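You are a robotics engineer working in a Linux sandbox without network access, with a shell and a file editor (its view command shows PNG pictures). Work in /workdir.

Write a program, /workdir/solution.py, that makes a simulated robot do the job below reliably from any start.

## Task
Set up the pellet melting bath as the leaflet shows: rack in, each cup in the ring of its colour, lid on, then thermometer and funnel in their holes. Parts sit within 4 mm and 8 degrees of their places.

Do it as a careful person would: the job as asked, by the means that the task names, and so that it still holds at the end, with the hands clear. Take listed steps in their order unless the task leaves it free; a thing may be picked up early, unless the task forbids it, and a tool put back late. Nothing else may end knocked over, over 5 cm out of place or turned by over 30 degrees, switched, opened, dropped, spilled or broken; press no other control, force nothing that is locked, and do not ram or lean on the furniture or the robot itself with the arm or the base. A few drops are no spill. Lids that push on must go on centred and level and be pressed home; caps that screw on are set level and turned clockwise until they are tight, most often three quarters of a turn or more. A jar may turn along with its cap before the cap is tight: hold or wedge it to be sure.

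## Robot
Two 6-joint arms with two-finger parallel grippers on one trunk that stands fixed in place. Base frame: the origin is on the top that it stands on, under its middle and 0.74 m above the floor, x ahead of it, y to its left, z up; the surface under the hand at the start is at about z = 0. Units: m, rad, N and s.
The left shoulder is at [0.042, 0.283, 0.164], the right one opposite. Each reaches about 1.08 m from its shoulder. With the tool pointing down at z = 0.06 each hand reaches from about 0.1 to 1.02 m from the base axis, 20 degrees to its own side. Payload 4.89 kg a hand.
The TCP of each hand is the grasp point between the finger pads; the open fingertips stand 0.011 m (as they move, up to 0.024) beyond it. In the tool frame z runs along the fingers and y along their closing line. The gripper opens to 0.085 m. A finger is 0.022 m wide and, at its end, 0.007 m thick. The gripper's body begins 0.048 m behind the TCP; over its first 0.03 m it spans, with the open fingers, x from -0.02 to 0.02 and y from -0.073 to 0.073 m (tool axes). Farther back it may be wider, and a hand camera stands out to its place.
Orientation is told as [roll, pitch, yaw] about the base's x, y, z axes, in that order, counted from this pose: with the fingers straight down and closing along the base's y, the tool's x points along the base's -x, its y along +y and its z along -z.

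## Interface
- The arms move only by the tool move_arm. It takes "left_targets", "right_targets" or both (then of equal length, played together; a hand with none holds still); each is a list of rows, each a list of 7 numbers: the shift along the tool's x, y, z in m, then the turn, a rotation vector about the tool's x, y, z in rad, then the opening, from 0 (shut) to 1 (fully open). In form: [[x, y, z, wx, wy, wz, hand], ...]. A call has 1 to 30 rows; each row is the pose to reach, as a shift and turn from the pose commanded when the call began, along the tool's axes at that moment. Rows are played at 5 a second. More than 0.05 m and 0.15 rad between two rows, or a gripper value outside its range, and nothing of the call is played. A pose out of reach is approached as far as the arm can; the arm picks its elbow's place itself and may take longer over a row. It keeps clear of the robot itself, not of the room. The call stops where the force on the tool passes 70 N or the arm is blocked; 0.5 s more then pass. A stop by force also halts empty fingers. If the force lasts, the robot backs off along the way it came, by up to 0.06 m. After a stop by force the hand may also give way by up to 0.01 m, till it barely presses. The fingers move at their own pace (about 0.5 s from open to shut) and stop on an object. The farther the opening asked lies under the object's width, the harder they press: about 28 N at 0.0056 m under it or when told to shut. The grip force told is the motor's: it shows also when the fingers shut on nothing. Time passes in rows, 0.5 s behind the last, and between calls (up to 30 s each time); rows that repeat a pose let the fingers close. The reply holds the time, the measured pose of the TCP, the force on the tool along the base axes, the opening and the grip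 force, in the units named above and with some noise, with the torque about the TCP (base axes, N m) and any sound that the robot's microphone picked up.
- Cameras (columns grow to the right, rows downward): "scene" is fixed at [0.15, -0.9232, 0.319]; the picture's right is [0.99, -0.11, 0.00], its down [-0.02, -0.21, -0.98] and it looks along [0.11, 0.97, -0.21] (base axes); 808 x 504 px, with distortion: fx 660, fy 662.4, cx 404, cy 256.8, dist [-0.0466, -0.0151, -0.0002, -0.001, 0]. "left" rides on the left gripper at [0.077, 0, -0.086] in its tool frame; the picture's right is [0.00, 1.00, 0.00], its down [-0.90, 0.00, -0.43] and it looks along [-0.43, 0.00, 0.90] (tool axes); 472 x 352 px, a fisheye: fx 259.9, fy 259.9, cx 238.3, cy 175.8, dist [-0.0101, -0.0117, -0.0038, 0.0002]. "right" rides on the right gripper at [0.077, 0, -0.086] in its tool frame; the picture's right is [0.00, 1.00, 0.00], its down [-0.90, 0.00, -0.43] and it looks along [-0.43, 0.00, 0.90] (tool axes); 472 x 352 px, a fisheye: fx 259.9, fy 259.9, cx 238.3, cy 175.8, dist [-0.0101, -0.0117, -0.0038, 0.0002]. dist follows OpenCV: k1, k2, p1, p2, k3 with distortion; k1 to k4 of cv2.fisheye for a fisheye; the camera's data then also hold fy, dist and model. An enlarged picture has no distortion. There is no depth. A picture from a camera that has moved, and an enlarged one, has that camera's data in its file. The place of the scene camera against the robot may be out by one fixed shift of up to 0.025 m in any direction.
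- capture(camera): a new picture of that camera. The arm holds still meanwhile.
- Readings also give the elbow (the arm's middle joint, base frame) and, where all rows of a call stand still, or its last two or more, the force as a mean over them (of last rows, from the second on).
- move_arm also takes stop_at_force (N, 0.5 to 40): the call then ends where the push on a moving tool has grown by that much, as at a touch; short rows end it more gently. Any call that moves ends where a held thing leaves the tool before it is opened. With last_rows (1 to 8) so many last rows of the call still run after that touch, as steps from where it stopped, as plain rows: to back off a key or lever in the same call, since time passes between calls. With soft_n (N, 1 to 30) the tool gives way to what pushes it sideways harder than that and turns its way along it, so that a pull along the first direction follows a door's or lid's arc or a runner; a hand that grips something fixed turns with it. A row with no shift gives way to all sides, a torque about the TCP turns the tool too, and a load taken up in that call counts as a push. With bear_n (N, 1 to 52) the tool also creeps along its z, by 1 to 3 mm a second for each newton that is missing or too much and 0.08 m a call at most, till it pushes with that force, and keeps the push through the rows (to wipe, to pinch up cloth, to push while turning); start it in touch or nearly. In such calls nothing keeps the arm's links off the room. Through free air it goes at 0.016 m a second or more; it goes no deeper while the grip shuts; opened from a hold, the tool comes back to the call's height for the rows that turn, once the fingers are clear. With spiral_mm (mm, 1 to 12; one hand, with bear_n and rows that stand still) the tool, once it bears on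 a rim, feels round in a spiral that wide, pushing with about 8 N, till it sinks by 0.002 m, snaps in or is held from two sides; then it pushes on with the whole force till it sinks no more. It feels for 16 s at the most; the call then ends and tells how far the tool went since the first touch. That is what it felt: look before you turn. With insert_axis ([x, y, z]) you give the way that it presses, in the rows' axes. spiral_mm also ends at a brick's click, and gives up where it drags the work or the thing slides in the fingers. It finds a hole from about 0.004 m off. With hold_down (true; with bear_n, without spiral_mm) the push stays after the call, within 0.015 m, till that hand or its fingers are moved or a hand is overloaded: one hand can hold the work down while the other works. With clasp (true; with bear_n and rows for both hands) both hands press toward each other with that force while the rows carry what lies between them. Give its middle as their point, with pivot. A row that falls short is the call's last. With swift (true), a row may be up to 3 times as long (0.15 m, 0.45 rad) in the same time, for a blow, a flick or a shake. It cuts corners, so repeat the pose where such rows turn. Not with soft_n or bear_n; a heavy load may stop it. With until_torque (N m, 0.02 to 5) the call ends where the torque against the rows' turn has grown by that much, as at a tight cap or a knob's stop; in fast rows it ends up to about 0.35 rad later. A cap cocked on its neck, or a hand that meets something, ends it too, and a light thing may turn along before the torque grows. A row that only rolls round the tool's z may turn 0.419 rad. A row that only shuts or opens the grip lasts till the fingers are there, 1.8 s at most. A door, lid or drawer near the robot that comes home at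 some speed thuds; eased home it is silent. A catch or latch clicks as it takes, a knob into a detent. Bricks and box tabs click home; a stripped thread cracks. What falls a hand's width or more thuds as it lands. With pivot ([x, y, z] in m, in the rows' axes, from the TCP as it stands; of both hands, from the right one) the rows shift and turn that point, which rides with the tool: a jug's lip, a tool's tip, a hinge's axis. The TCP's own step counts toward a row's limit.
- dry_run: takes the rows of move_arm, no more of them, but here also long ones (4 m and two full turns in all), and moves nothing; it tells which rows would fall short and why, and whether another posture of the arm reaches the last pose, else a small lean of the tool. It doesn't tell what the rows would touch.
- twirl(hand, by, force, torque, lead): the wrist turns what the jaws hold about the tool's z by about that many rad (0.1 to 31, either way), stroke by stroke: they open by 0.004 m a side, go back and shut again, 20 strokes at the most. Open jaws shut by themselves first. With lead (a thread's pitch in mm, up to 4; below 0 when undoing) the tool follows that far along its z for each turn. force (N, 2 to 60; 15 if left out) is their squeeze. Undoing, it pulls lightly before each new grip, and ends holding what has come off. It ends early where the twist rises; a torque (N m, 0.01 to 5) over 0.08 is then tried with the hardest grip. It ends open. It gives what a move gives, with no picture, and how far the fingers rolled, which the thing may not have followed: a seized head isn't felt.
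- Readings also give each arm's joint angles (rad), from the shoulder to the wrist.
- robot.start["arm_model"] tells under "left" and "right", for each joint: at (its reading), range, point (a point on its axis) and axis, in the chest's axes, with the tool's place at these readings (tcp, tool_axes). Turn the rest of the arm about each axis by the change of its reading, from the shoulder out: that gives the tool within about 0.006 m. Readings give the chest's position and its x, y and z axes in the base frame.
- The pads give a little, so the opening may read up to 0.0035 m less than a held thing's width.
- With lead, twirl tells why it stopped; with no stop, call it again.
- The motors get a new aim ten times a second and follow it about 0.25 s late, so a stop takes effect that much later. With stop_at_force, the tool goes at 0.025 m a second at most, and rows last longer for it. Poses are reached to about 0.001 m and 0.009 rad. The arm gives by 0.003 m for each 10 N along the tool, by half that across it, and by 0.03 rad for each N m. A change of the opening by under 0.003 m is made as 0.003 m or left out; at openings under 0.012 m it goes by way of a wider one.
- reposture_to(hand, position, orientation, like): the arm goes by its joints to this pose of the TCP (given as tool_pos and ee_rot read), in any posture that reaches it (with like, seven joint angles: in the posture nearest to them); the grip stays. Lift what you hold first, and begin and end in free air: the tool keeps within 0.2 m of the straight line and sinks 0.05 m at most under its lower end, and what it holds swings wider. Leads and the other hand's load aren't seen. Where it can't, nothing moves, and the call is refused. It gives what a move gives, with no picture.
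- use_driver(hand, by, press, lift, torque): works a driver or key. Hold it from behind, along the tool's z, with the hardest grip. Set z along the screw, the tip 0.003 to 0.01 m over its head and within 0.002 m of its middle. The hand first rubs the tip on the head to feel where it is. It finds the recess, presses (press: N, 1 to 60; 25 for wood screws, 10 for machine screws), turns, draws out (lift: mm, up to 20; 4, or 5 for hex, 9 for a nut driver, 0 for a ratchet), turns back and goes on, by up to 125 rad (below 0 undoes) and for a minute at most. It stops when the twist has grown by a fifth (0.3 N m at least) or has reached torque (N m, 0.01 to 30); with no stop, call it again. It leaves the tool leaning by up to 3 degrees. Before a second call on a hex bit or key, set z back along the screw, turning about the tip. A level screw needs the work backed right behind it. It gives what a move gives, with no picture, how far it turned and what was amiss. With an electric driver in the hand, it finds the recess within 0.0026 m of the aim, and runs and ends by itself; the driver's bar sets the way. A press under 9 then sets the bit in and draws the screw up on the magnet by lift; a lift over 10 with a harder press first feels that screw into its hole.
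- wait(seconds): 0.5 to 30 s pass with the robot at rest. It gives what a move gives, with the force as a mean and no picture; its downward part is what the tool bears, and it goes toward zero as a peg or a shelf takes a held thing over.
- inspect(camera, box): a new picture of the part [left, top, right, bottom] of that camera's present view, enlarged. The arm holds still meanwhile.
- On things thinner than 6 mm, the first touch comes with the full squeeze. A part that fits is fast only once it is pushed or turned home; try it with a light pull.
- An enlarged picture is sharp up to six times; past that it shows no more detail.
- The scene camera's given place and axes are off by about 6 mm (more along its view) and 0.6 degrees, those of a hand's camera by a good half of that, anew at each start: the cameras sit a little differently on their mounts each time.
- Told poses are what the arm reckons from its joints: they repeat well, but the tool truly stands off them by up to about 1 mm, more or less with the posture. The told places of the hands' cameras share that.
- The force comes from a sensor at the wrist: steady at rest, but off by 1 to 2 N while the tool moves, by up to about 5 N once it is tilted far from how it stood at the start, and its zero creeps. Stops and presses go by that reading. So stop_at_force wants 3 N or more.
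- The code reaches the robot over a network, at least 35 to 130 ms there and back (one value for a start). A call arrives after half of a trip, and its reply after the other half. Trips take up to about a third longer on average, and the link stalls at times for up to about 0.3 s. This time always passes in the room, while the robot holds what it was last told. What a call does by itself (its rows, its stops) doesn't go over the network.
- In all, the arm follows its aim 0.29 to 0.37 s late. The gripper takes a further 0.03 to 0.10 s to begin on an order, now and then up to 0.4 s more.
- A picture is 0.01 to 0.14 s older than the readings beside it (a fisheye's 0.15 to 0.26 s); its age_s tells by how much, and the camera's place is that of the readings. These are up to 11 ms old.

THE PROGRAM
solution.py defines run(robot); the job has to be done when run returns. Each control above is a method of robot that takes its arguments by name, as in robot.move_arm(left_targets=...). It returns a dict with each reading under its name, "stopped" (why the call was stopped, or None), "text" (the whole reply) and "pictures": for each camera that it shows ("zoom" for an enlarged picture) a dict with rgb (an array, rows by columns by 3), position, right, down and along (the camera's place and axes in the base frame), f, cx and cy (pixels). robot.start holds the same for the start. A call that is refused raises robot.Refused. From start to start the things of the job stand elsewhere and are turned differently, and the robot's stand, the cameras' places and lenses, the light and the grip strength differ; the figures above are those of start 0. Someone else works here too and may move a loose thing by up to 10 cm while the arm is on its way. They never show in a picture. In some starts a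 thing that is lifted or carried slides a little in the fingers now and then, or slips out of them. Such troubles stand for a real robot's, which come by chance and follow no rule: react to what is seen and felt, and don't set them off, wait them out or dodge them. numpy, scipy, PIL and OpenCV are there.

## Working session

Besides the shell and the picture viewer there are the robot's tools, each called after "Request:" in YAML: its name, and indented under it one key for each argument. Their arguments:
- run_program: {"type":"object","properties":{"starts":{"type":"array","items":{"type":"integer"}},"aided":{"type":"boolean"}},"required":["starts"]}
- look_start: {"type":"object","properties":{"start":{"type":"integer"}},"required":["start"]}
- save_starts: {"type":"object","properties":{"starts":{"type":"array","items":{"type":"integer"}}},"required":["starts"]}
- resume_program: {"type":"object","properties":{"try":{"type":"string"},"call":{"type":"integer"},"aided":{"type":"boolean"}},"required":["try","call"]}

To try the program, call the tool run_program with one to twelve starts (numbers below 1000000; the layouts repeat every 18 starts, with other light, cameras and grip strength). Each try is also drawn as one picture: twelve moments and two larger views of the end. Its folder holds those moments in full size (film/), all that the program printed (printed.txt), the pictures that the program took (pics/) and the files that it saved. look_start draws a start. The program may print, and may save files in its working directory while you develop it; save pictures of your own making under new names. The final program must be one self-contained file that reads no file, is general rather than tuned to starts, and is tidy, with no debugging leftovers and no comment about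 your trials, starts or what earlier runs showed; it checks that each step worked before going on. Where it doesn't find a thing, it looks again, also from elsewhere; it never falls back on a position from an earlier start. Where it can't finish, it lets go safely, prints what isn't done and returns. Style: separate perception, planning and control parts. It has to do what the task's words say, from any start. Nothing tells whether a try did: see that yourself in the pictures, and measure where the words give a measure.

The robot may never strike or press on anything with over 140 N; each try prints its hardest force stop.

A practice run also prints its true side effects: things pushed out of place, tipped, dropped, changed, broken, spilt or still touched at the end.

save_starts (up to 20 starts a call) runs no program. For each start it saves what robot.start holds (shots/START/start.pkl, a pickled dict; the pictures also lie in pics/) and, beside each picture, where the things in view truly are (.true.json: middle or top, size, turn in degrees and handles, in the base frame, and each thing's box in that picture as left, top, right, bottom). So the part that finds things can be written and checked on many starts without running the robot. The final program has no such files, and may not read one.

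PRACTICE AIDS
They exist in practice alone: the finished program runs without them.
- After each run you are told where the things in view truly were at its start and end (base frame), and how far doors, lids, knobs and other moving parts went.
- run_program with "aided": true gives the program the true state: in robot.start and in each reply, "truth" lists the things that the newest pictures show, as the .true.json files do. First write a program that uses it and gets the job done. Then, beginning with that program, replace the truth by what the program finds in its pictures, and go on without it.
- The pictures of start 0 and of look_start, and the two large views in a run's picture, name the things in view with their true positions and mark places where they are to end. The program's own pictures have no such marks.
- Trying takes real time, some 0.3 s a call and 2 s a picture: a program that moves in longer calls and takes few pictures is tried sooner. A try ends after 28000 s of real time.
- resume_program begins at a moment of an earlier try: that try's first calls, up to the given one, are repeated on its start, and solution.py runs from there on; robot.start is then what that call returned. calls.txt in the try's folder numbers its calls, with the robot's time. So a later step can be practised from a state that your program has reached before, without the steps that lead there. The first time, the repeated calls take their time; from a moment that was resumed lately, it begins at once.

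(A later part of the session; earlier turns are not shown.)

```bash
cd /workdir && ls && wc -l src/*.py && cat src/00_head.py src/12_things.py src/13_seats.py src/14_robot.py
```

```text
build.py
dev
pics
runs
shots
solution.py
src
src_bak12
start0
   120 src/00_head.py
   113 src/10_outline.py
   167 src/12_things.py
    29 src/13_seats.py
   126 src/14_robot.py
   306 src/20_view.py
   167 src/22_search.py
   203 src/24_scene.py
   300 src/30_plan.py
   107 src/40_control.py
   414 src/50_job.py
  2052 total
"""Set up the pellet melting bath: rack, four cups, lid, thermometer, funnel.

The file has five parts:
  models      the shapes of the things and of the robot
  perception  finds things in the hand cameras' pictures by fitting their outlines
  planning    chooses grasps, viewpoints and paths that keep clear of everything
  control     moves the arms and carries out picks and placements
  job         the order of the steps, with a check after each of them

Poses are 4 x 4 matrices in the base frame; lengths are in metres.
"""
import re
from collections import namedtuple
from contextlib import suppress
from functools import cache
from itertools import chain, combinations, product

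import cv2
import numpy as np
from scipy import ndimage
from scipy.spatial.transform import Rotation

MM = 0.001
DEG = np.pi / 180
UP = np.array([0.0, 0.0, 1.0])
HANDS = ("left", "right")


def other_hand(hand):
    return HANDS[1 - HANDS.index(hand)]


def unit(v):
    v = np.asarray(v, float)
    return v / np.maximum(np.linalg.norm(v, axis=-1, keepdims=True), 1e-12)


def turn(vector):
    return Rotation.from_rotvec(vector).as_matrix()


def turn_vector(matrix):
    return Rotation.from_matrix(matrix).as_rotvec()


def pose_of(position=(0, 0, 0), axes=np.eye(3)):
    pose = np.eye(4)
    pose[:3, :3], pose[:3, 3] = axes, position
    return pose


def level_pose(position, yaw=0.0):
    return pose_of(position, turn(yaw * UP))


def inverse(pose):
    return pose_of(-pose[:3, :3].T @ pose[:3, 3], pose[:3, :3].T)


def apply(pose, points):
    return np.asarray(points, float) @ pose[:3, :3].T + pose[:3, 3]


def shifted(pose, shift):
    return pose_of(pose[:3, 3] + shift, pose[:3, :3])


def turned(pose, vector, about):
    """The pose after a turn about a point."""
    rotation = turn(vector)
    return pose_of(about + rotation @ (pose[:3, 3] - about), rotation @ pose[:3, :3])


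def blend(a, b, share):
    """The pose at a share of the way from a to b."""
    rotation = turn(share * turn_vector(a[:3, :3].T @ b[:3, :3]))
    return pose_of(a[:3, 3] + share * (b - a)[:3, 3], a[:3, :3] @ rotation)


def swing(a, b):
    """Rotation vector of the shortest turn from direction a to direction b."""
    axis = np.cross(a, b)
    if np.linalg.norm(axis) < 1e-9:
        axis = np.cross(a, (0.6, 0.64, 0.48))
    return unit(axis) * angle_between(a, b)


def angle_between(a, b):
    return float(np.arctan2(np.linalg.norm(np.cross(a, b)), np.dot(a, b)))


def heading(angle):
    return np.array([np.cos(angle), np.sin(angle), 0.0])


def yaw_of(pose):
    return float(np.arctan2(pose[1, 0], pose[0, 0]))


def tilt_of(pose):
    return angle_between(pose[:3, 2], UP)


def wrap(angle):
    return (angle + np.pi) % (2 * np.pi) - np.pi


def grid_of(*axes):
    return np.stack(np.meshgrid(*axes, indexing="ij"), -1)


def span(limit, step):
    """From -limit to limit millimetres, in metres."""
    return np.arange(-limit, limit + step / 2, step) * MM


def tool_axes(roll, pitch, yaw):
    """The tool's axes for an orientation as the robot tells it."""
    return Rotation.from_euler("xyz", (roll, pitch, yaw)).as_matrix() @ np.diag([-1.0, 1.0, -1.0])


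# An upright prism with rounded corners, hollow if it has a wall.
Solid = namedtuple("Solid", "pose half corner wall")


def block(centre, half, corner=0, wall=0, axes=np.eye(3)):
    """A solid from measures in millimetres."""
    return Solid(pose_of(np.multiply(centre, MM), axes), np.multiply(half, MM), corner * MM, wall * MM)


def rod(radius, bottom, top, x=0, y=0):
    return block((x, y, (bottom + top) / 2), (radius, radius, (top - bottom) / 2), radius)


def placed(solids, pose):
    return [solid._replace(pose=pose @ solid.pose) for solid in solids]


class Obstacles:
    """Solids, stacked so that many points can be measured against them at once."""

    def __init__(self, solids):
        self.poses, self.halves, self.corners, self.walls = (np.array(field, float) for field in zip(*solids))

    def distances(self, points, among=slice(None)):
        """Signed distances of the points, one row for each solid."""
        poses, corner, wall = self.poses[among], self.corners[among, None], self.walls[among, None]
        local = np.abs((points - poses[:, None, :3, 3]) @ poses[:, :3, :3]) - self.halves[among, None]
        x, y, z = local[..., 0] + corner, local[..., 1] + corner, local[..., 2]
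        side = np.hypot(np.maximum(x, 0), np.maximum(y, 0)) + np.minimum(np.maximum(x, y), 0) - corner
        side = np.where(wall > 0, np.abs(side + wall / 2) - wall / 2, side)
        return np.hypot(np.maximum(side, 0), np.maximum(z, 0)) + np.minimum(np.maximum(side, z), 0)

    def clearances(self, points, limit=0.05):
        """How far each point is from the nearest solid, up to a limit."""
        points = np.atleast_2d(points)
        centre = (points.min(0) + points.max(0)) / 2
        near = self.distances(centre)[:, 0] < np.linalg.norm(points - centre, axis=1).max() + limit
        return self.distances(points, near).min(0, initial=limit)

    def hide(self, points, eye):
        """Which of the points are hidden from the eye."""
        hidden = np.zeros(len(points), bool)
        centre = points.mean(0)
        shares = np.linspace(0, 1, 20)[:, None]
        spreads = np.linalg.norm(points - centre, axis=1).max() * (1 - shares[:, 0]) + 15 * MM
        near = (self.distances(centre + shares * (eye - centre)) < spreads).any(1)
        if not near.any():
            return hidden
        lengths, gone = np.linalg.norm(eye - points, axis=1), np.full(len(points), 3 * MM)
        for least in np.linspace(1.5, 5, 24) * MM:
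            going = ~hidden & (gone < lengths)
            if going.any():
                along = points[going] + (gone / lengths)[going, None] * (eye - points[going])
                gaps = self.distances(along, near).min(0, initial=1.0)
                hidden[going] = gaps < -0.3 * MM
                gone[going] += np.maximum(gaps, least)
        return hidden


def skin_of(solids):
    """Points on the surfaces of solids."""
    points = []
    for solid in solids:
        x, y, z = solid.half
        rim = (circle((0, 0, 0), x, "plain", 16) if solid.corner >= max(x, y)
               else rounded_box((0, 0, 0), x, y, solid.corner, "plain", 20 * MM)).points
        points += [apply(solid.pose, rim + height * UP) for height in np.linspace(-z, z, 2 + int(z / 8 / MM))]
    return np.vstack(points)


class Model:
    """A thing's shape in its own frame: z up from its foot, x along its length.

    mark is the patch of paint that it is looked for by: paint, height of its middle, radius.
    A round thing is the same at every turn about z; a filled one shows pellets at its top.
    """

    def __init__(self, solids, edges=(), lathe=None, mark=None, round_=False, filled=False):
        self.solids, self.edges, self.lathe, self.round, self.filled = solids, edges, lathe, round_, filled
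        self.body, self.skin = Obstacles(solids), skin_of(solids)
        self.paint, height, radius = mark or ("plain", 0, 0)
        self.mark, self.mark_radius = height * MM * UP, radius * MM

    def outline(self, eye):
        """Its edges as seen from eye. The fixed ones lie on faces that look up."""
        facing = [edge for edge in self.edges if not self.round or unit(eye - edge.points[0])[2] > 0.3]
        return joined(*facing, *([self.lathe.silhouette(eye)] if self.lathe else []))


def at(x=0, y=0, z=0):
    return np.array([x, y, z]) * MM


TABLE = block((500, 0, -50), (900, 1500, 50))
BOARD_TOP = 9 * MM
BOARD = Model(
    [block((0, -36, -4.5), (360, 110, 4.5)), block((-252.5, -108, 35), (66.5, 16, 35), 5)],
    [rounded_box(at(0, -36), 360 * MM, 110 * MM, 1 * MM, "wood", 20 * MM),
     rounded_box(at(-252.5, -108, 70), 66.4 * MM, 16 * MM, 5 * MM, "plain")])
# In the board's frame: the wall behind it, and another kit with its leaflet beyond its right end.
WALL = block((0, 430, 500), (1500, 50, 520))
NEIGHBOURS = [block((700, 0, 20), (300, 170, 35)), block((720, 250, 130), (300, 140, 140))]

BATH = Model(
    [block((0, 0, 24), (98, 64, 24), 26, 4), block((0, 0, 3.5), (98, 64, 3.5), 26)],
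    [rounded_box(at(z=48), 93.9 * MM, 59.9 * MM, 22.2 * MM, "green"),
     rounded_box(at(z=48), 97.85 * MM, 63.85 * MM, 26.2 * MM, "white")],
    mark=("green", 30, 55))

LEAFLET = Model(
    [block((0, -19, 132), (210, 153, 3), axes=turn((60.3 * DEG, 0, 0))), block((0, 60, 100), (210, 38, 100))],
    [line(at(-210, -96, 1), at(210, -96, 1), (0, -1, -1), "white", 8 * MM)]
    + [line(at(s * 210, -96, 1), at(s * 210, 55, 265), (s, 0, 0), "white", 12 * MM) for s in (-1, 1)])

# The thermometer's end is at -x, the funnel's at +x, as the leaflet shows them from left to right.
RINGS = {"yellow": at(-36, 27), "black": at(36, 27), "white": at(-36, -27), "brown": at(36, -27)}
RING_PAINTS = {"yellow": "wood", "black": "plain", "white": "plain", "brown": "plain"}
RACK_PLATE = 29.5 * MM
RACK = Model(
    [block((0, 0, 28), (91, 57, 1.5), 19), rod(7, 29, 68)]
    + [rod(3, 0, 27, x, y) for x, y in product((-78, 78), (-44, 44))],
    [circle(RINGS[colour] + RACK_PLATE * UP, 25.65 * MM, paint, 28) for colour, paint in RING_PAINTS.items()]
    + [circle(at(-76, 0, 29.5), 5.75 * MM, "plain", 14), circle(at(76, 0, 29.5), 9.25 * MM, "plain", 18),
       rounded_box(at(z=29.5), 91 * MM, 56.9 * MM, 19.2 * MM, "plain", 12 * MM)],
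    Lathe((0, 29.5, None), (7, 29.5, "red"), (7, 66.5, "red"), (5.5, 68, "red"), (0, 68, None)),
    mark=("red", 54, 9))

LID_TOP = 43.5 * MM
HOLES = {"thermometer": at(-76, 0, 43.5), "funnel": at(76, 0, 43.5)}
LID = Model(
    [block((0, 0, 26), (98, 64, 17.5), 26), block((0, 0, 5), (103, 69, 5), 31), rod(11, 43, 65)],
    [circle(HOLES["thermometer"], 11.2 * MM, "orange"), circle(HOLES["thermometer"], 5.3 * MM, "orange", 16, True),
     circle(HOLES["funnel"], 14.8 * MM, "blue"), circle(HOLES["funnel"], 8.9 * MM, "blue", 16, True),
     rounded_box(at(z=43.5), 97 * MM, 63 * MM, 25.4 * MM, "white", 12 * MM)],
    Lathe((0, 43.5, None), (11, 43.5, "green"), (11, 64, "green"), (10, 65, "green"), (0, 65, None)),
    mark=("green", 58, 12))

STEM_WIDTH = 4.25 * MM
THERMOMETER = Model(
    [rod(2.2, 0, 66), rod(8, 66, 86), rod(19, 86, 97)],
    [circle(at(z=97), 17.3 * MM, "white", 40), circle(at(z=97.5), 1.8 * MM, "plain", 10)],
    lathe=Lathe((0, 0, None), (1.1, 0.6, "plain"), (2.1, 2.4, "plain"), (2.1, 4.3, "steel"), (2.1, 66, "orange"),
                (8, 66, "orange"), (8, 86, "orange"), (17, 86, "orange"), (19, 88, "orange"),
                (19, 95.5, "orange"), (17.5, 97, "orange"), (0, 97, None)),
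    mark=("orange", 87, 15), round_=True)

FUNNEL = Model(
    [rod(6, 0, 58), rod(14, 58, 66), rod(21, 66, 75), rod(25, 75, 94)],
    [circle(at(z=94), 23.6 * MM, "plain", 28, hole=True)],
    lathe=Lathe((0, 0, "blue"), (5.2, 0, "blue"), (6.1, 3.5, "blue"), (6.1, 58, "blue"), (12, 58, "blue"),
                (12, 61, "blue"), (25, 80, "blue"), (25, 94, "blue"), (0, 94, None)),
    mark=("blue", 83, 23), round_=True)


def cup_model(colour):
    paint = "pale" if colour == "white" else colour
    return Model([rod(19, 0, 60)], [circle(at(z=60), 17.6 * MM, "plain", 20, hole=True)],
                 lathe=Lathe((0, 0, paint), (16, 0, paint), (19, 4.5, paint), (19, 60, paint), (0, 60, None)),
                 mark=(colour, 32, 22), round_=True, filled=True)


CUPS = {f"{colour} cup": colour for colour in RINGS}
MODELS = {"bath": BATH, "board": BOARD, "leaflet": LEAFLET, "rack": RACK, "lid": LID,
          "thermometer": THERMOMETER, "funnel": FUNNEL, **{name: cup_model(c) for name, c in CUPS.items()}}
PARTS = ["rack", *CUPS, "lid", "thermometer", "funnel"]


# Where each part belongs: what carries it, and its pose there.
BATH_FLOOR = 7 * MM
LID_FOOT = 41.5 * MM
SEATS = {"rack": ("bath", pose_of(BATH_FLOOR * UP)),
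         **{name: ("rack", pose_of(RINGS[colour])) for name, colour in CUPS.items()},
         "lid": ("bath", pose_of(LID_FOOT * UP)),
         "thermometer": ("lid", pose_of(HOLES["thermometer"] - 66 * MM * UP)),
         "funnel": ("lid", pose_of(HOLES["funnel"] - 58 * MM * UP))}
# How far above its seat a part is when it begins to enter it.
ENTRIES = {"rack": 41 * MM, "lid": 9 * MM, "thermometer": 66 * MM, "funnel": 58 * MM,
           **{name: 31 * MM for name in CUPS}}
# The holes of the holder on the board.
STORES = {"thermometer": pose_of(at(-300, -108, 4)), "funnel": pose_of(at(-205, -108, 12))}
# The tilt at which a round part lies on its side.
LYING = {"thermometer": 79.3 * DEG, "funnel": 76.2 * DEG, **{name: 90 * DEG for name in CUPS}}

# A place to grip a part, in millimetres: how high on its axis, how wide it is there, how far the
# fingertips may reach past it; and how much worse it is than the best one.
Grip = namedtuple("Grip", "height width past cost")
GRIPS = {"rack": [Grip(55, 14, 13, 0)], "lid": [Grip(56, 22, 8, 0)],
         "thermometer": [Grip(91.5, 38, 9, 0), Grip(91.5, 38, 5, 0.3), Grip(73, 16, 7, 0.4), Grip(73, 16, 3.5, 0.7),
                         Grip(52, 5, 5, 0.8), Grip(52, 5, 2.5, 1.1), Grip(38, 5, 2.5, 1.2), Grip(24, 5, 2.5, 1.4)],
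         "funnel": [Grip(87, 50, 11, 0), Grip(42, 12, 7, 0.6), Grip(42, 12, 3.5, 0.9), Grip(22, 12, 3.5, 1.2)],
         **{name: [Grip(48, 38, 10, 0), Grip(30, 38, 9, 0.5), Grip(57, 38, 4, 1), Grip(10, 38, 4, 1.1)]
            for name in CUPS}}
# Grips with the pads on faces that look along the axis, to get a lying part out of a corner.
END_GRIPS = {"thermometer": [Grip(91.5, 11, -10, 1.5)],
             **{name: [Grip(30, 60, 9, 1.2), Grip(30, 60, -4, 1.8)] for name in CUPS}}

FULL_OPENING = 0.085
CAMERA_IN_TOOL = pose_of((0.077, 0, -0.086), np.array([[0, 1, 0], [-0.902, 0, -0.432], [-0.432, 0, 0.902]]).T)


def fingertip_depth(opening):
    """How far the fingertips stand beyond the TCP."""
    return np.sqrt(0.0575 ** 2 - (opening / 2 - 0.0057) ** 2) - 0.033


def lofted(near, far, step):
    """Points on a body between two rectangles, each given as (x0, x1, y0, y1, z) in millimetres."""
    near, far = np.array(near, float), np.array(far, float)
    sizes = near[1] - near[0], max(near[3] - near[2], far[3] - far[2]), abs(far[4] - near[4])
    shares = np.stack(np.meshgrid(*[np.linspace(0, 1, 2 + int(size / step)) for size in sizes]), -1).reshape(-1, 3)
    a, b, c = shares[(np.abs(shares - 0.5) > 0.499).any(1)].T
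    x0, x1, y0, y1, z = (near + c[:, None] * (far - near)).T
    return np.stack([x0 + a * (x1 - x0), y0 + b * (y1 - y0), z], 1) * MM


def finger_pieces(opening):
    """The fingers, their links and the palm, as convex sets of points in the tool frame."""
    face, tip = opening / 2 / MM, fingertip_depth(opening) / MM
    finger = [
        lofted((-11, 11, face, face + 7.5, tip), (-11, 11, face, face + 13.5, tip - 7), 5),
        lofted((-11, 11, face, face + 13.5, tip - 7), (-11, 11, face, face + 14, tip - 38), 7),
        lofted((-14, 14, face + 1, face + 16, tip - 38), (-19.5, 19.5, face, face + 32, tip - 53), 10),
        lofted((-19.5, 19.5, face, face + 32, tip - 53), (-19.5, 19.5, 5, 70, -88), 13)]
    palm = lofted((-20, 20, -22, 22, -48), (-30, 30, -42, 42, -95), 15)
    return finger + [piece * (1, -1, 1) for piece in finger] + [palm]


HAND_BODY = np.vstack([
    skin_of([rod(39, -145, -95)]),
    lofted((-57, -33, -17, 17, -80), (-57, -33, -17, 17, -126), 15),
    lofted((62, 92, -16, 16, -81), (66, 99, -16, 16, -121), 12),
    lofted((38, 66, -8, 8, -100), (38, 66, -8, 8, -128), 15)])


@cache
def hand_skin(opening):
    return np.vstack([HAND_BODY, *finger_pieces(opening)])


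def capsule(a, b, radius):
    """A solid round the line from a to b that reaches radius past both."""
    length = np.linalg.norm(b - a)
    return Solid(pose_of((a + b) / 2, turn(swing(UP, unit(b - a)))),
                 np.array([radius, radius, length / 2 + radius]), radius, 0)


# The trunk between the arms: its foot, its bracket and the mast that leans back from it.
TRUNK = [rod(48, 0, 70), block((-10, 0, 85), (75, 30, 20)), capsule(at(10, 0, 100), at(-220, 0, 800), 30 * MM)]


class ArmModel:
    """Kinematics of one arm in its elbow-up posture. Joint vectors hold the six joints that move."""

    UPPER, FORE, OFFSET, WRIST, TOOL = 0.425, 0.392, 0.134, 0.100, 0.242

    def __init__(self, model, chest):
        self.base = np.add(model["point"][0], chest)
        self.side = np.sign(model["axis"][0][2])
        self.limits = np.delete(model["range"], 2, 0) + (0.06, -0.06)

    def frames(self, q):
        """The normal of the arm's plane, elbow, forearm's end, wrist link's direction, tool pose."""
        out = heading(self.side * q[0])
        normal = np.array([-out[1], out[0], 0])
        upper, fore, link, ahead = (np.sin(a) * out + np.cos(a) * UP for a in (
            q[1], q[1] + q[2], q[1] + q[2] - q[3] + np.pi / 2, q[1] + q[2] - q[3] + np.pi))
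        elbow = self.base + self.UPPER * upper
        end = elbow + self.FORE * fore
        z = np.sin(q[4]) * ahead + np.cos(q[4]) * self.side * normal
        x = -link * np.cos(q[5]) - self.side * np.cross(z, link) * np.sin(q[5])
        tcp = end + self.side * self.OFFSET * normal + self.WRIST * link + self.TOOL * z
        return self.side * normal, elbow, end, link, pose_of(tcp, np.stack([x, np.cross(z, x), z], 1))

    def tool(self, q):
        return self.frames(q)[-1]

    def solve(self, pose):
        """The joints for a tool pose, or None where it is out of reach or near a singular posture."""
        x, z = pose[:3, 0], pose[:3, 2]
        wrist = pose[:3, 3] - self.TOOL * z - self.base
        distance = np.hypot(*wrist[:2])
        if distance < self.OFFSET + 0.035:
            return None
        bearing = np.arctan2(wrist[1], wrist[0]) - self.side * np.arcsin(self.OFFSET / distance)
        out = heading(bearing)
        normal = np.array([-out[1], out[0], 0])
        q5 = np.arccos(np.clip(self.side * z @ normal, -1, 1))
        link = unit(np.cross(z, normal))
        ahead, height = (wrist - self.WRIST * link) @ out, (wrist - self.WRIST * link)[2]
        cosine = (ahead ** 2 + height ** 2 - self.UPPER ** 2 - self.FORE ** 2) / (2 * self.UPPER * self.FORE)
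        if abs(cosine) > 0.96 or np.sin(q5) < 0.35:
            return None
        q3 = np.arccos(cosine)
        q2 = np.arctan2(ahead, height) - np.arctan2(self.FORE * np.sin(q3), self.UPPER + self.FORE * cosine)
        q4 = q2 + q3 + wrap(np.pi / 2 - np.arctan2(link @ out, link[2]))
        q6 = np.arctan2(-self.side * x @ np.cross(z, link), -x @ link)
        q = np.array([self.side * bearing, q2, q3, q4, q5, q6])
        return q if np.all((q > self.limits[:, 0]) & (q < self.limits[:, 1])) else None

    @staticmethod
    def strain(q):
        """How awkward a posture is: turned far across to the other side, or with the wrist wound up."""
        return 0.6 * max(0.0, q[0] - 0.7) + 0.6 * abs(np.cos(q[4])) ** 2 + 0.03 * q[5] ** 2

    def links(self, q):
        """The links as (end, end, radius), from the shoulder's housing to the wrist."""
        side, elbow, end, link, tool = self.frames(q)
        offset, z = self.OFFSET * side, tool[:3, 2]
        wrist = end + offset + self.WRIST * link
        return [(self.base, self.base + 0.15 * side, 0.062), (self.base + offset, elbow + offset, 0.052),
                (elbow + 0.15 * side, elbow, 0.062), (elbow, end, 0.042), (end - 0.02 * side, end + offset, 0.042),
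                (end + offset - 0.02 * link, wrist, 0.042), (wrist - 0.02 * z, wrist + 0.07 * z, 0.042)]

    def stand(self):
        x, y = self.base[:2] / MM
        return [rod(77, 0, 50, x, y), rod(63, 0, 230, x, y)]

    def solids(self, q, with_hand=True):
        hand = [block((20, 0, -110), (80, 42, 35)), block((0, 0, -35), (22, 75, 58))] if with_hand else []
        return self.stand() + [capsule(*link) for link in self.links(q)] + placed(hand, self.tool(q))
```

```bash
cd /workdir && cat src/30_plan.py
```

```text
# ======================================================================================
# Planning
# ======================================================================================

class Setback(Exception):
    """A step didn't go as planned."""


TRAVEL_HEIGHT = 0.095
# A tool pose that has failed counts against others within 5 cm and 30 degrees of it.
SHUNNED_RANGE = 1 / np.repeat((0.05, 30 * DEG), 3)
ALONG_AXIS = tool_axes(0, 0, 0)

# hold is the tool's pose in the part's frame; lean > 0 puts the part's foot on the camera's side.
Grasp = namedtuple("Grasp", "hold width lean cost")
# A tool pose at a part, with the poses straight behind and straight above it.
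Reach = namedtuple("Reach", "tool behind above opening joints cost")
# The move of a part by one hand, into its place (final) or to a pose on the way there.
Transfer = namedtuple("Transfer", "name hand grasp pick place target final cost")


@cache
def grasps_of(name):
    """All grasps of a part in which only the pads touch it, the best first."""
    leans = np.arange(-135, 181, 15) if MODELS[name].round else np.arange(-45, 46, 15)
    options = [(grip, ALONG_AXIS @ turn((0, -lean, 0)), lean) for grip, lean in product(GRIPS[name], leans * DEG)]
    options += [(grip, turn((roll * DEG, 0, 0)), -90 * DEG) for grip, roll in product(END_GRIPS.get(name, ()), (90, -90))]
    grasps = []
    for grip, axes, lean in options:
        width = grip.width * MM
        hold = pose_of(grip.height * MM * UP - axes[:, 2] * (fingertip_depth(width) - grip.past * MM), axes)
        if MODELS[name].body.clearances(apply(hold, hand_skin(width + 3 * MM))).min() > 0:
            grasps.append(Grasp(hold, width, lean, grip.cost + abs(lean) / 2))
    return sorted(grasps, key=lambda grasp: grasp.cost)


def spins(pose, step=15):
    """A pose turned about its own z, by steps that begin with its y level."""
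    z = pose[:3, 2]
    y = unit(np.cross(UP, z)) if tilt_of(pose) > 12 * DEG else pose[:3, 1]
    first = pose_of(pose[:3, 3], np.stack([np.cross(y, z), y, z], 1))
    return [first @ level_pose((0, 0, 0), angle * DEG) for angle in range(0, 360, step)]


def suits_seating(name, grasp):
    """Does a grasp hold the part firmly, with its foot in the camera's view?"""
    return grasp.width == GRIPS[name][0].width * MM and -16 * DEG < grasp.lean < (62 if name in STORES else 46) * DEG


def straight(a, b, step=0.02):
    """The poses on the way from a to b."""
    vector = turn_vector(a[:3, :3].T @ b[:3, :3])
    count = int(max(np.linalg.norm((b - a)[:3, 3]) / step, np.linalg.norm(vector) / 0.1)) + 1
    return [blend(a, b, k / count) for k in range(1, count + 1)]


def thinned(path, count):
    """At most count poses of a path, evenly spread, ending with its last."""
    return [path[i] for i in np.unique(np.linspace(len(path) - 1, 0, count, endpoint=False).astype(int))]


def aimed_at(target, yaw, pitch, distance):
    """The tool pose from which the camera sees a target above the fingers."""
    axes = tool_axes(0, pitch, yaw)
    sight = axes @ (-np.sin(17 * DEG), 0, np.cos(17 * DEG))
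    return pose_of(target - distance * sight - axes @ CAMERA_IN_TOOL[:3, 3], axes)


class Room:
    """The room that one arm has while the other one stands still; shunned are tool poses that have failed."""

    def __init__(self, arm, solids, shunned):
        self.arm, self.obstacles, self.shunned = arm, Obstacles(solids), shunned

    def at(self, tool, skin, joints=None):
        """The least clearance of the hand's points and the arm, less their margins; -1 if out of reach."""
        joints = self.arm.solve(tool) if joints is None else joints
        if joints is None:
            return -1.0
        points, links = apply(tool, skin), self.arm.links(joints)
        hand = self.obstacles.clearances(points) - 0.05 * np.maximum(0.02 - skin[:, 2], 0)
        cores = np.array([link[0] + share * (link[1] - link[0]) for link in links for share in np.arange(9) / 8])
        radii = np.repeat([link[2] for link in links], 9)
        arm = self.obstacles.clearances(cores, 0.15) - radii - 12 * MM
        # The robot keeps well clear of itself, and counts its gripper as fully open in that.
        body = Obstacles(self.arm.stand() + [capsule(*link) for link in links[:4]])
        own = min(body.clearances(np.vstack([points[::7], apply(tool, hand_skin(FULL_OPENING)[::7])])).min(),
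                  (body.distances(cores[36:], slice(5)) - radii[36:]).min() - 6 * MM)
        return min(hand.min(), arm.min(), (own - 12 * MM) / 2)

    def along(self, poses, skin, needed=-1.0):
        """The least room on a way; the count ends where there is less than needed."""
        least, before = 1.0, None
        for pose in poses:
            joints = self.arm.solve(pose)
            if joints is None or before is not None and np.abs(joints - before).max() > 0.8:
                return -1.0
            least, before = min(least, self.at(pose, skin, joints)), joints
            if least < needed:
                break
        return least

    def way_out(self, tool, width, lift, load):
        """Where the shut hand goes from a pose, and its room on the way: up, or with a load also up and back."""
        for back in (0,) if load is None else (0, 0.07, 0.13):
            above = shifted(tool, lift * UP - back * unit(tool[:3, 2] * (1, 1, 0)))
            poses = [blend(tool, above, share) for share in (0, 0.2, 0.6, 1)]
            room = self.along(poses, hand_skin(width), 2 * MM)
            if room > 2 * MM and (not back or all(self.obstacles.clearances(apply(pose, load)).min() > 2 * MM
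                                                  for pose in poses[1:])):
                return above, room, 3 * back
        return None

    def reach(self, tool, width, lift, gaps, load=None):
        """How the hand comes to a tool pose and leaves it, with the widest gap at the pads that fits; or None."""
        joints = self.arm.solve(tool) if tool[2, 2] < -0.3 and abs(tool[2, 1]) < 0.6 else None
        way_out = joints is not None and self.at(tool, hand_skin(width), joints) > 2 * MM and self.way_out(
            tool, width, lift, load)
        if not way_out:
            return None
        above, shut, cost = way_out
        cost += (angle_between(-tool[:3, 2], UP) / 1.5 + self.arm.strain(joints)
                 + 3 * max(0.0, self.arm.side * tool[1, 3] - 0.1)
                 + sum(weight * max(0.0, 1 - np.linalg.norm(pose_gap(tool, failed, np.zeros(3)) * SHUNNED_RANGE))
                       for failed, weight in self.shunned))
        back = np.clip((TRAVEL_HEIGHT + 0.02 - tool[2, 3]) / -tool[2, 2], 0.07, 0.13)
        behind, options = shifted(tool, -back * tool[:3, 2]), []
        for gap in gaps:
            opening = width + 2 * gap
            room = self.along([blend(tool, behind, share) for share in (0, 0.2, 0.5, 1)], hand_skin(opening), 2 * MM)
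            if room > 2 * MM:
                narrowness = 150 * max(0.0, 8 * MM - min(room, shut)) + 60 * (gaps[0] - gap)
                options.append(Reach(tool, behind, above, opening, joints, cost + narrowness))
                if room > 8 * MM:
                    break
        return min(options, key=lambda option: option.cost, default=None)

    def across(self, start, end):
        """The tool poses from start to end by the joints."""
        q_a, q_b = self.arm.solve(start), self.arm.solve(end)
        if q_a is None or q_b is None:
            return None
        return [self.arm.tool(q) for q in np.linspace(q_a, q_b, int(np.abs(q_b - q_a).max() / 0.06) + 2)[1:]]

    def routes(self, start, end, skin):
        """Paths from start to end, the best first: away from the robot if need be, up, across and down."""
        needed = min(15 * MM, self.at(start, skin) - 2 * MM, self.at(end, skin) - 2 * MM)
        narrow = []
        for ahead, rise in product((0, 0.08, 0.16), (0, 0.03, 0.06, 0.1, 0.15, 0.2, 0.26, 0.33)):
            height = min(start[2, 3], end[2, 3]) + rise
            a, d = (shifted(pose, (np.clip(0.4 - pose[0, 3], 0, ahead), 0, 0)) for pose in (start, end))
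            b, c = (shifted(pose, max(0.0, height - pose[2, 3]) * UP) for pose in (a, d))
            across = self.across(b, c)
            if across:
                path = straight(start, a) + straight(a, b) + across + straight(c, d) + straight(d, end)
                room = self.along(path, skin, min(needed, 3 * MM))
                if room > max(needed, 0):
                    yield path
                elif room > min(needed, 3 * MM):
                    narrow.append((room, path))
        yield from (path for _, path in sorted(narrow, key=lambda option: -option[0]))


class Planner:
    """Chooses hands, grasps, viewpoints and paths for the scene as it is believed to be."""

    def __init__(self, arms, scene):
        self.arms, self.scene, self.shunned = arms, scene, {hand: [] for hand in arms}
        self.parks = {hand: pose_of((0.41, -arm.side * 0.38, 0.42), ALONG_AXIS) for hand, arm in arms.items()}

    def room(self, hand, *without, other_joints=None):
        """The room of a hand; the other arm is parked unless its joints are given."""
        other = self.arms[other_hand(hand)]
        joints = other.solve(self.parks[other_hand(hand)]) if other_joints is None else other_joints
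        return Room(self.arms[hand], self.scene.solids(*without) + other.solids(joints), self.shunned[hand])

    def lift(self, name, pose):
        """How far a part is raised from a pose to travel."""
        lowest = apply(pose, MODELS[name].skin)[:, 2].min()
        return max(TRAVEL_HEIGHT + (0.012 if name in STORES else 0) - lowest, 0.055)

    def reaches(self, room, name, pose, hold, width, picking):
        """The ways to a part at a pose, for each turn of the hold about the part's axis (None where there is none)."""
        gaps = (11 * MM, 6 * MM, 3.5 * MM) if picking else (6 * MM,)
        turns = spins(pose) if MODELS[name].round else [pose @ spin for spin in spins(np.eye(4))]
        load = apply(inverse(hold), MODELS[name].skin) if picking else None
        return [room.reach(spun @ hold, width, self.lift(name, pose), gaps, load) for spun in turns]

    def transfer(self, name, target, final, picks):
        """The best way to bring a part to a target in one grasp, or None; picks caches the ways to take it."""
        rooms = {hand: self.room(hand, name) for hand in HANDS}
        best = None
        for grasp, hand in product(grasps_of(name), HANDS):
            if final and not suits_seating(name, grasp) or best and best.cost < 2 * grasp.cost + 0.4:
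                continue
            key = hand, grasp.hold.tobytes()
            if key not in picks:
                picks[key] = self.reaches(rooms[hand], name, self.scene.poses[name], grasp.hold, grasp.width, True)
            if not any(picks[key]):
                continue
            places = self.reaches(rooms[hand], name, target, grasp.hold, grasp.width, False)
            for pick, place in (product if MODELS[name].round else zip)(picks[key], places):
                if pick and place:
                    cost = grasp.cost + pick.cost + place.cost + np.linalg.norm(pick.joints - place.joints) / 10
                    if final and not MODELS[name].round:
                        # The camera sees past a long part only from over its long side.
                        cost += 3 * abs(place.tool[:3, 0] @ target[:3, 0])
                    if best is None or cost < best.cost:
                        best = Transfer(name, hand, grasp, pick, place, target, final, cost)
        return best

    def ease(self, name, pose):
        """What it costs at least to take a part at a pose in a grasp that can seat it; None if there is no way."""
        grasp = next(grasp for grasp in grasps_of(name)
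                     if suits_seating(name, grasp) and (is_level(pose) or grasp.lean > 40 * DEG))
        reaches = [reach for hand in HANDS
                   for reach in self.reaches(self.room(hand, name), name, pose, grasp.hold, grasp.width, True) if reach]
        return min((reach.cost + grasp.cost for reach in reaches), default=None)

    def stages(self, name):
        """Poses at free places from which a part can be brought on, standing ones first, as (ease, pose)."""
        standing = [] if name in STORES else [self.scene.poses["bath"][:3, :3]]
        lying = [turn(LYING[name] * heading(angle * DEG)) for angle in range(0, 360, 45) if name in LYING]
        places = self.scene.free_places(name)
        for attitudes, group in ((standing, places), (lying, places[:2]), (lying, places[2:])):
            poses = [self.scene.resting_pose(name, place, axes) for place in group for axes in attitudes]
            stages = [(self.ease(name, pose), pose) for pose in poses]
            yield sorted((stage for stage in stages if stage[0] is not None), key=lambda stage: stage[0])[:6]

    def next_transfer(self, name, goal):
        """Straight into the part's place if that is safe; else to a free place, to take it anew there; or None."""
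        picks = {}
        direct = None if goal is None else self.transfer(name, goal, True, picks)
        if direct and direct.cost < 3.2:
            return direct
        options = [direct._replace(cost=1.5 * direct.cost)] if direct else []
        for stages in self.stages(name):
            staged = [(ease, self.transfer(name, target, False, picks)) for ease, target in stages]
            options += [option._replace(cost=option.cost + 2 * ease) for ease, option in staged if option]
            if any(not option.final and option.cost < 7 for option in options):
                break
        return min(options, key=lambda option: option.cost, default=None)

    def ways(self, transfer, start):
        """The hand's paths to the part and from there on to its place; None for one that there is no room for."""
        name, pick, place = transfer.name, transfer.pick, transfer.place
        load = apply(inverse(pick.tool) @ self.scene.poses[name], MODELS[name].skin)
        there = self.room(transfer.hand).routes(start, pick.behind, hand_skin(pick.opening))
        onward = self.room(transfer.hand, name).routes(pick.above, place.above,
                                                       np.vstack([hand_skin(transfer.grasp.width), load]))
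        return next(there, None), next(onward, None)

    def picking(self, transfer, hold):
        """The planned way to take a part, adapted to where it is now known to be; None if it no longer fits."""
        name, width, pose = transfer.name, transfer.grasp.width, self.scene.poses[transfer.name]
        return self.room(transfer.hand, name).reach(pose @ hold, width, self.lift(name, pose),
                                                    [(transfer.pick.opening - width) / 2],
                                                    apply(inverse(hold), MODELS[name].skin))

    def placing(self, transfer, target, held):
        """The way to the target for the part as it is really held, nearest to the planned one."""
        name, room = transfer.name, self.room(transfer.hand, transfer.name)
        turns = spins(target, 5) if MODELS[name].round else [target]
        tools = sorted((spun @ inverse(held) for spun in turns), key=lambda tool: np.abs(tool - transfer.place.tool).sum())
        for tool in tools:
            reach = room.reach(tool, transfer.grasp.width, self.lift(name, target), (5 * MM,))
            if reach:
                return reach
        raise Setback(f"the {name} can't be put down as it is held")

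    def clear_view(self, hand, target, yaw, pitch, distance):
        """A pose that aims the camera at a target, drawn back as far as is needed to keep clear."""
        room = self.room(hand)
        for more, lean in product((0, 0.04, 0.08, 0.12, 0.2), (1, 0)):
            tool = aimed_at(target, yaw, lean * pitch, distance + more)
            if room.at(tool, hand_skin(FULL_OPENING)) > 0.025:
                return tool
        return aimed_at(target, 0, 15 * DEG, 0.42)

    def viewpoints(self, name):
        """A hand, and poses from which its camera sees a part well from different sides."""
        model, pose = MODELS[name], self.scene.poses[name]
        centre, others = apply(pose, model.skin.mean(0)), self.scene.obstacles(name)
        for hand in sorted(HANDS, key=lambda hand: np.linalg.norm(self.arms[hand].base - centre)):
            room, options = self.room(hand), []
            for yaw, pitch, distance in product(range(-135, 181, 45), (-15, 10, 35), (0.27, 0.34)):
                tool = aimed_at(centre, yaw * DEG, pitch * DEG, distance)
                if room.at(tool, hand_skin(FULL_OPENING)) > 0.025:
                    eye = apply(tool, CAMERA_IN_TOOL[:3, 3])
                    sight = unit(eye - centre)
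                    merit = (0.3 * abs(sight @ pose[:3, 2]) - 2 * others.hide(apply(pose, model.skin), eye).mean()
                             - 2 * distance - room.arm.strain(room.arm.solve(tool)))
                    options.append((merit, sight, tool))
            pairs = [(a[0] + b[0] + 1.5 * min(angle_between(a[1], b[1]), 50 * DEG), a[2], b[2])
                     for a, b in combinations(options, 2)]
            if pairs:
                return hand, max(pairs, key=lambda pair: pair[0])[1:]
        raise Setback(f"there is no room to look at the {name}")
```

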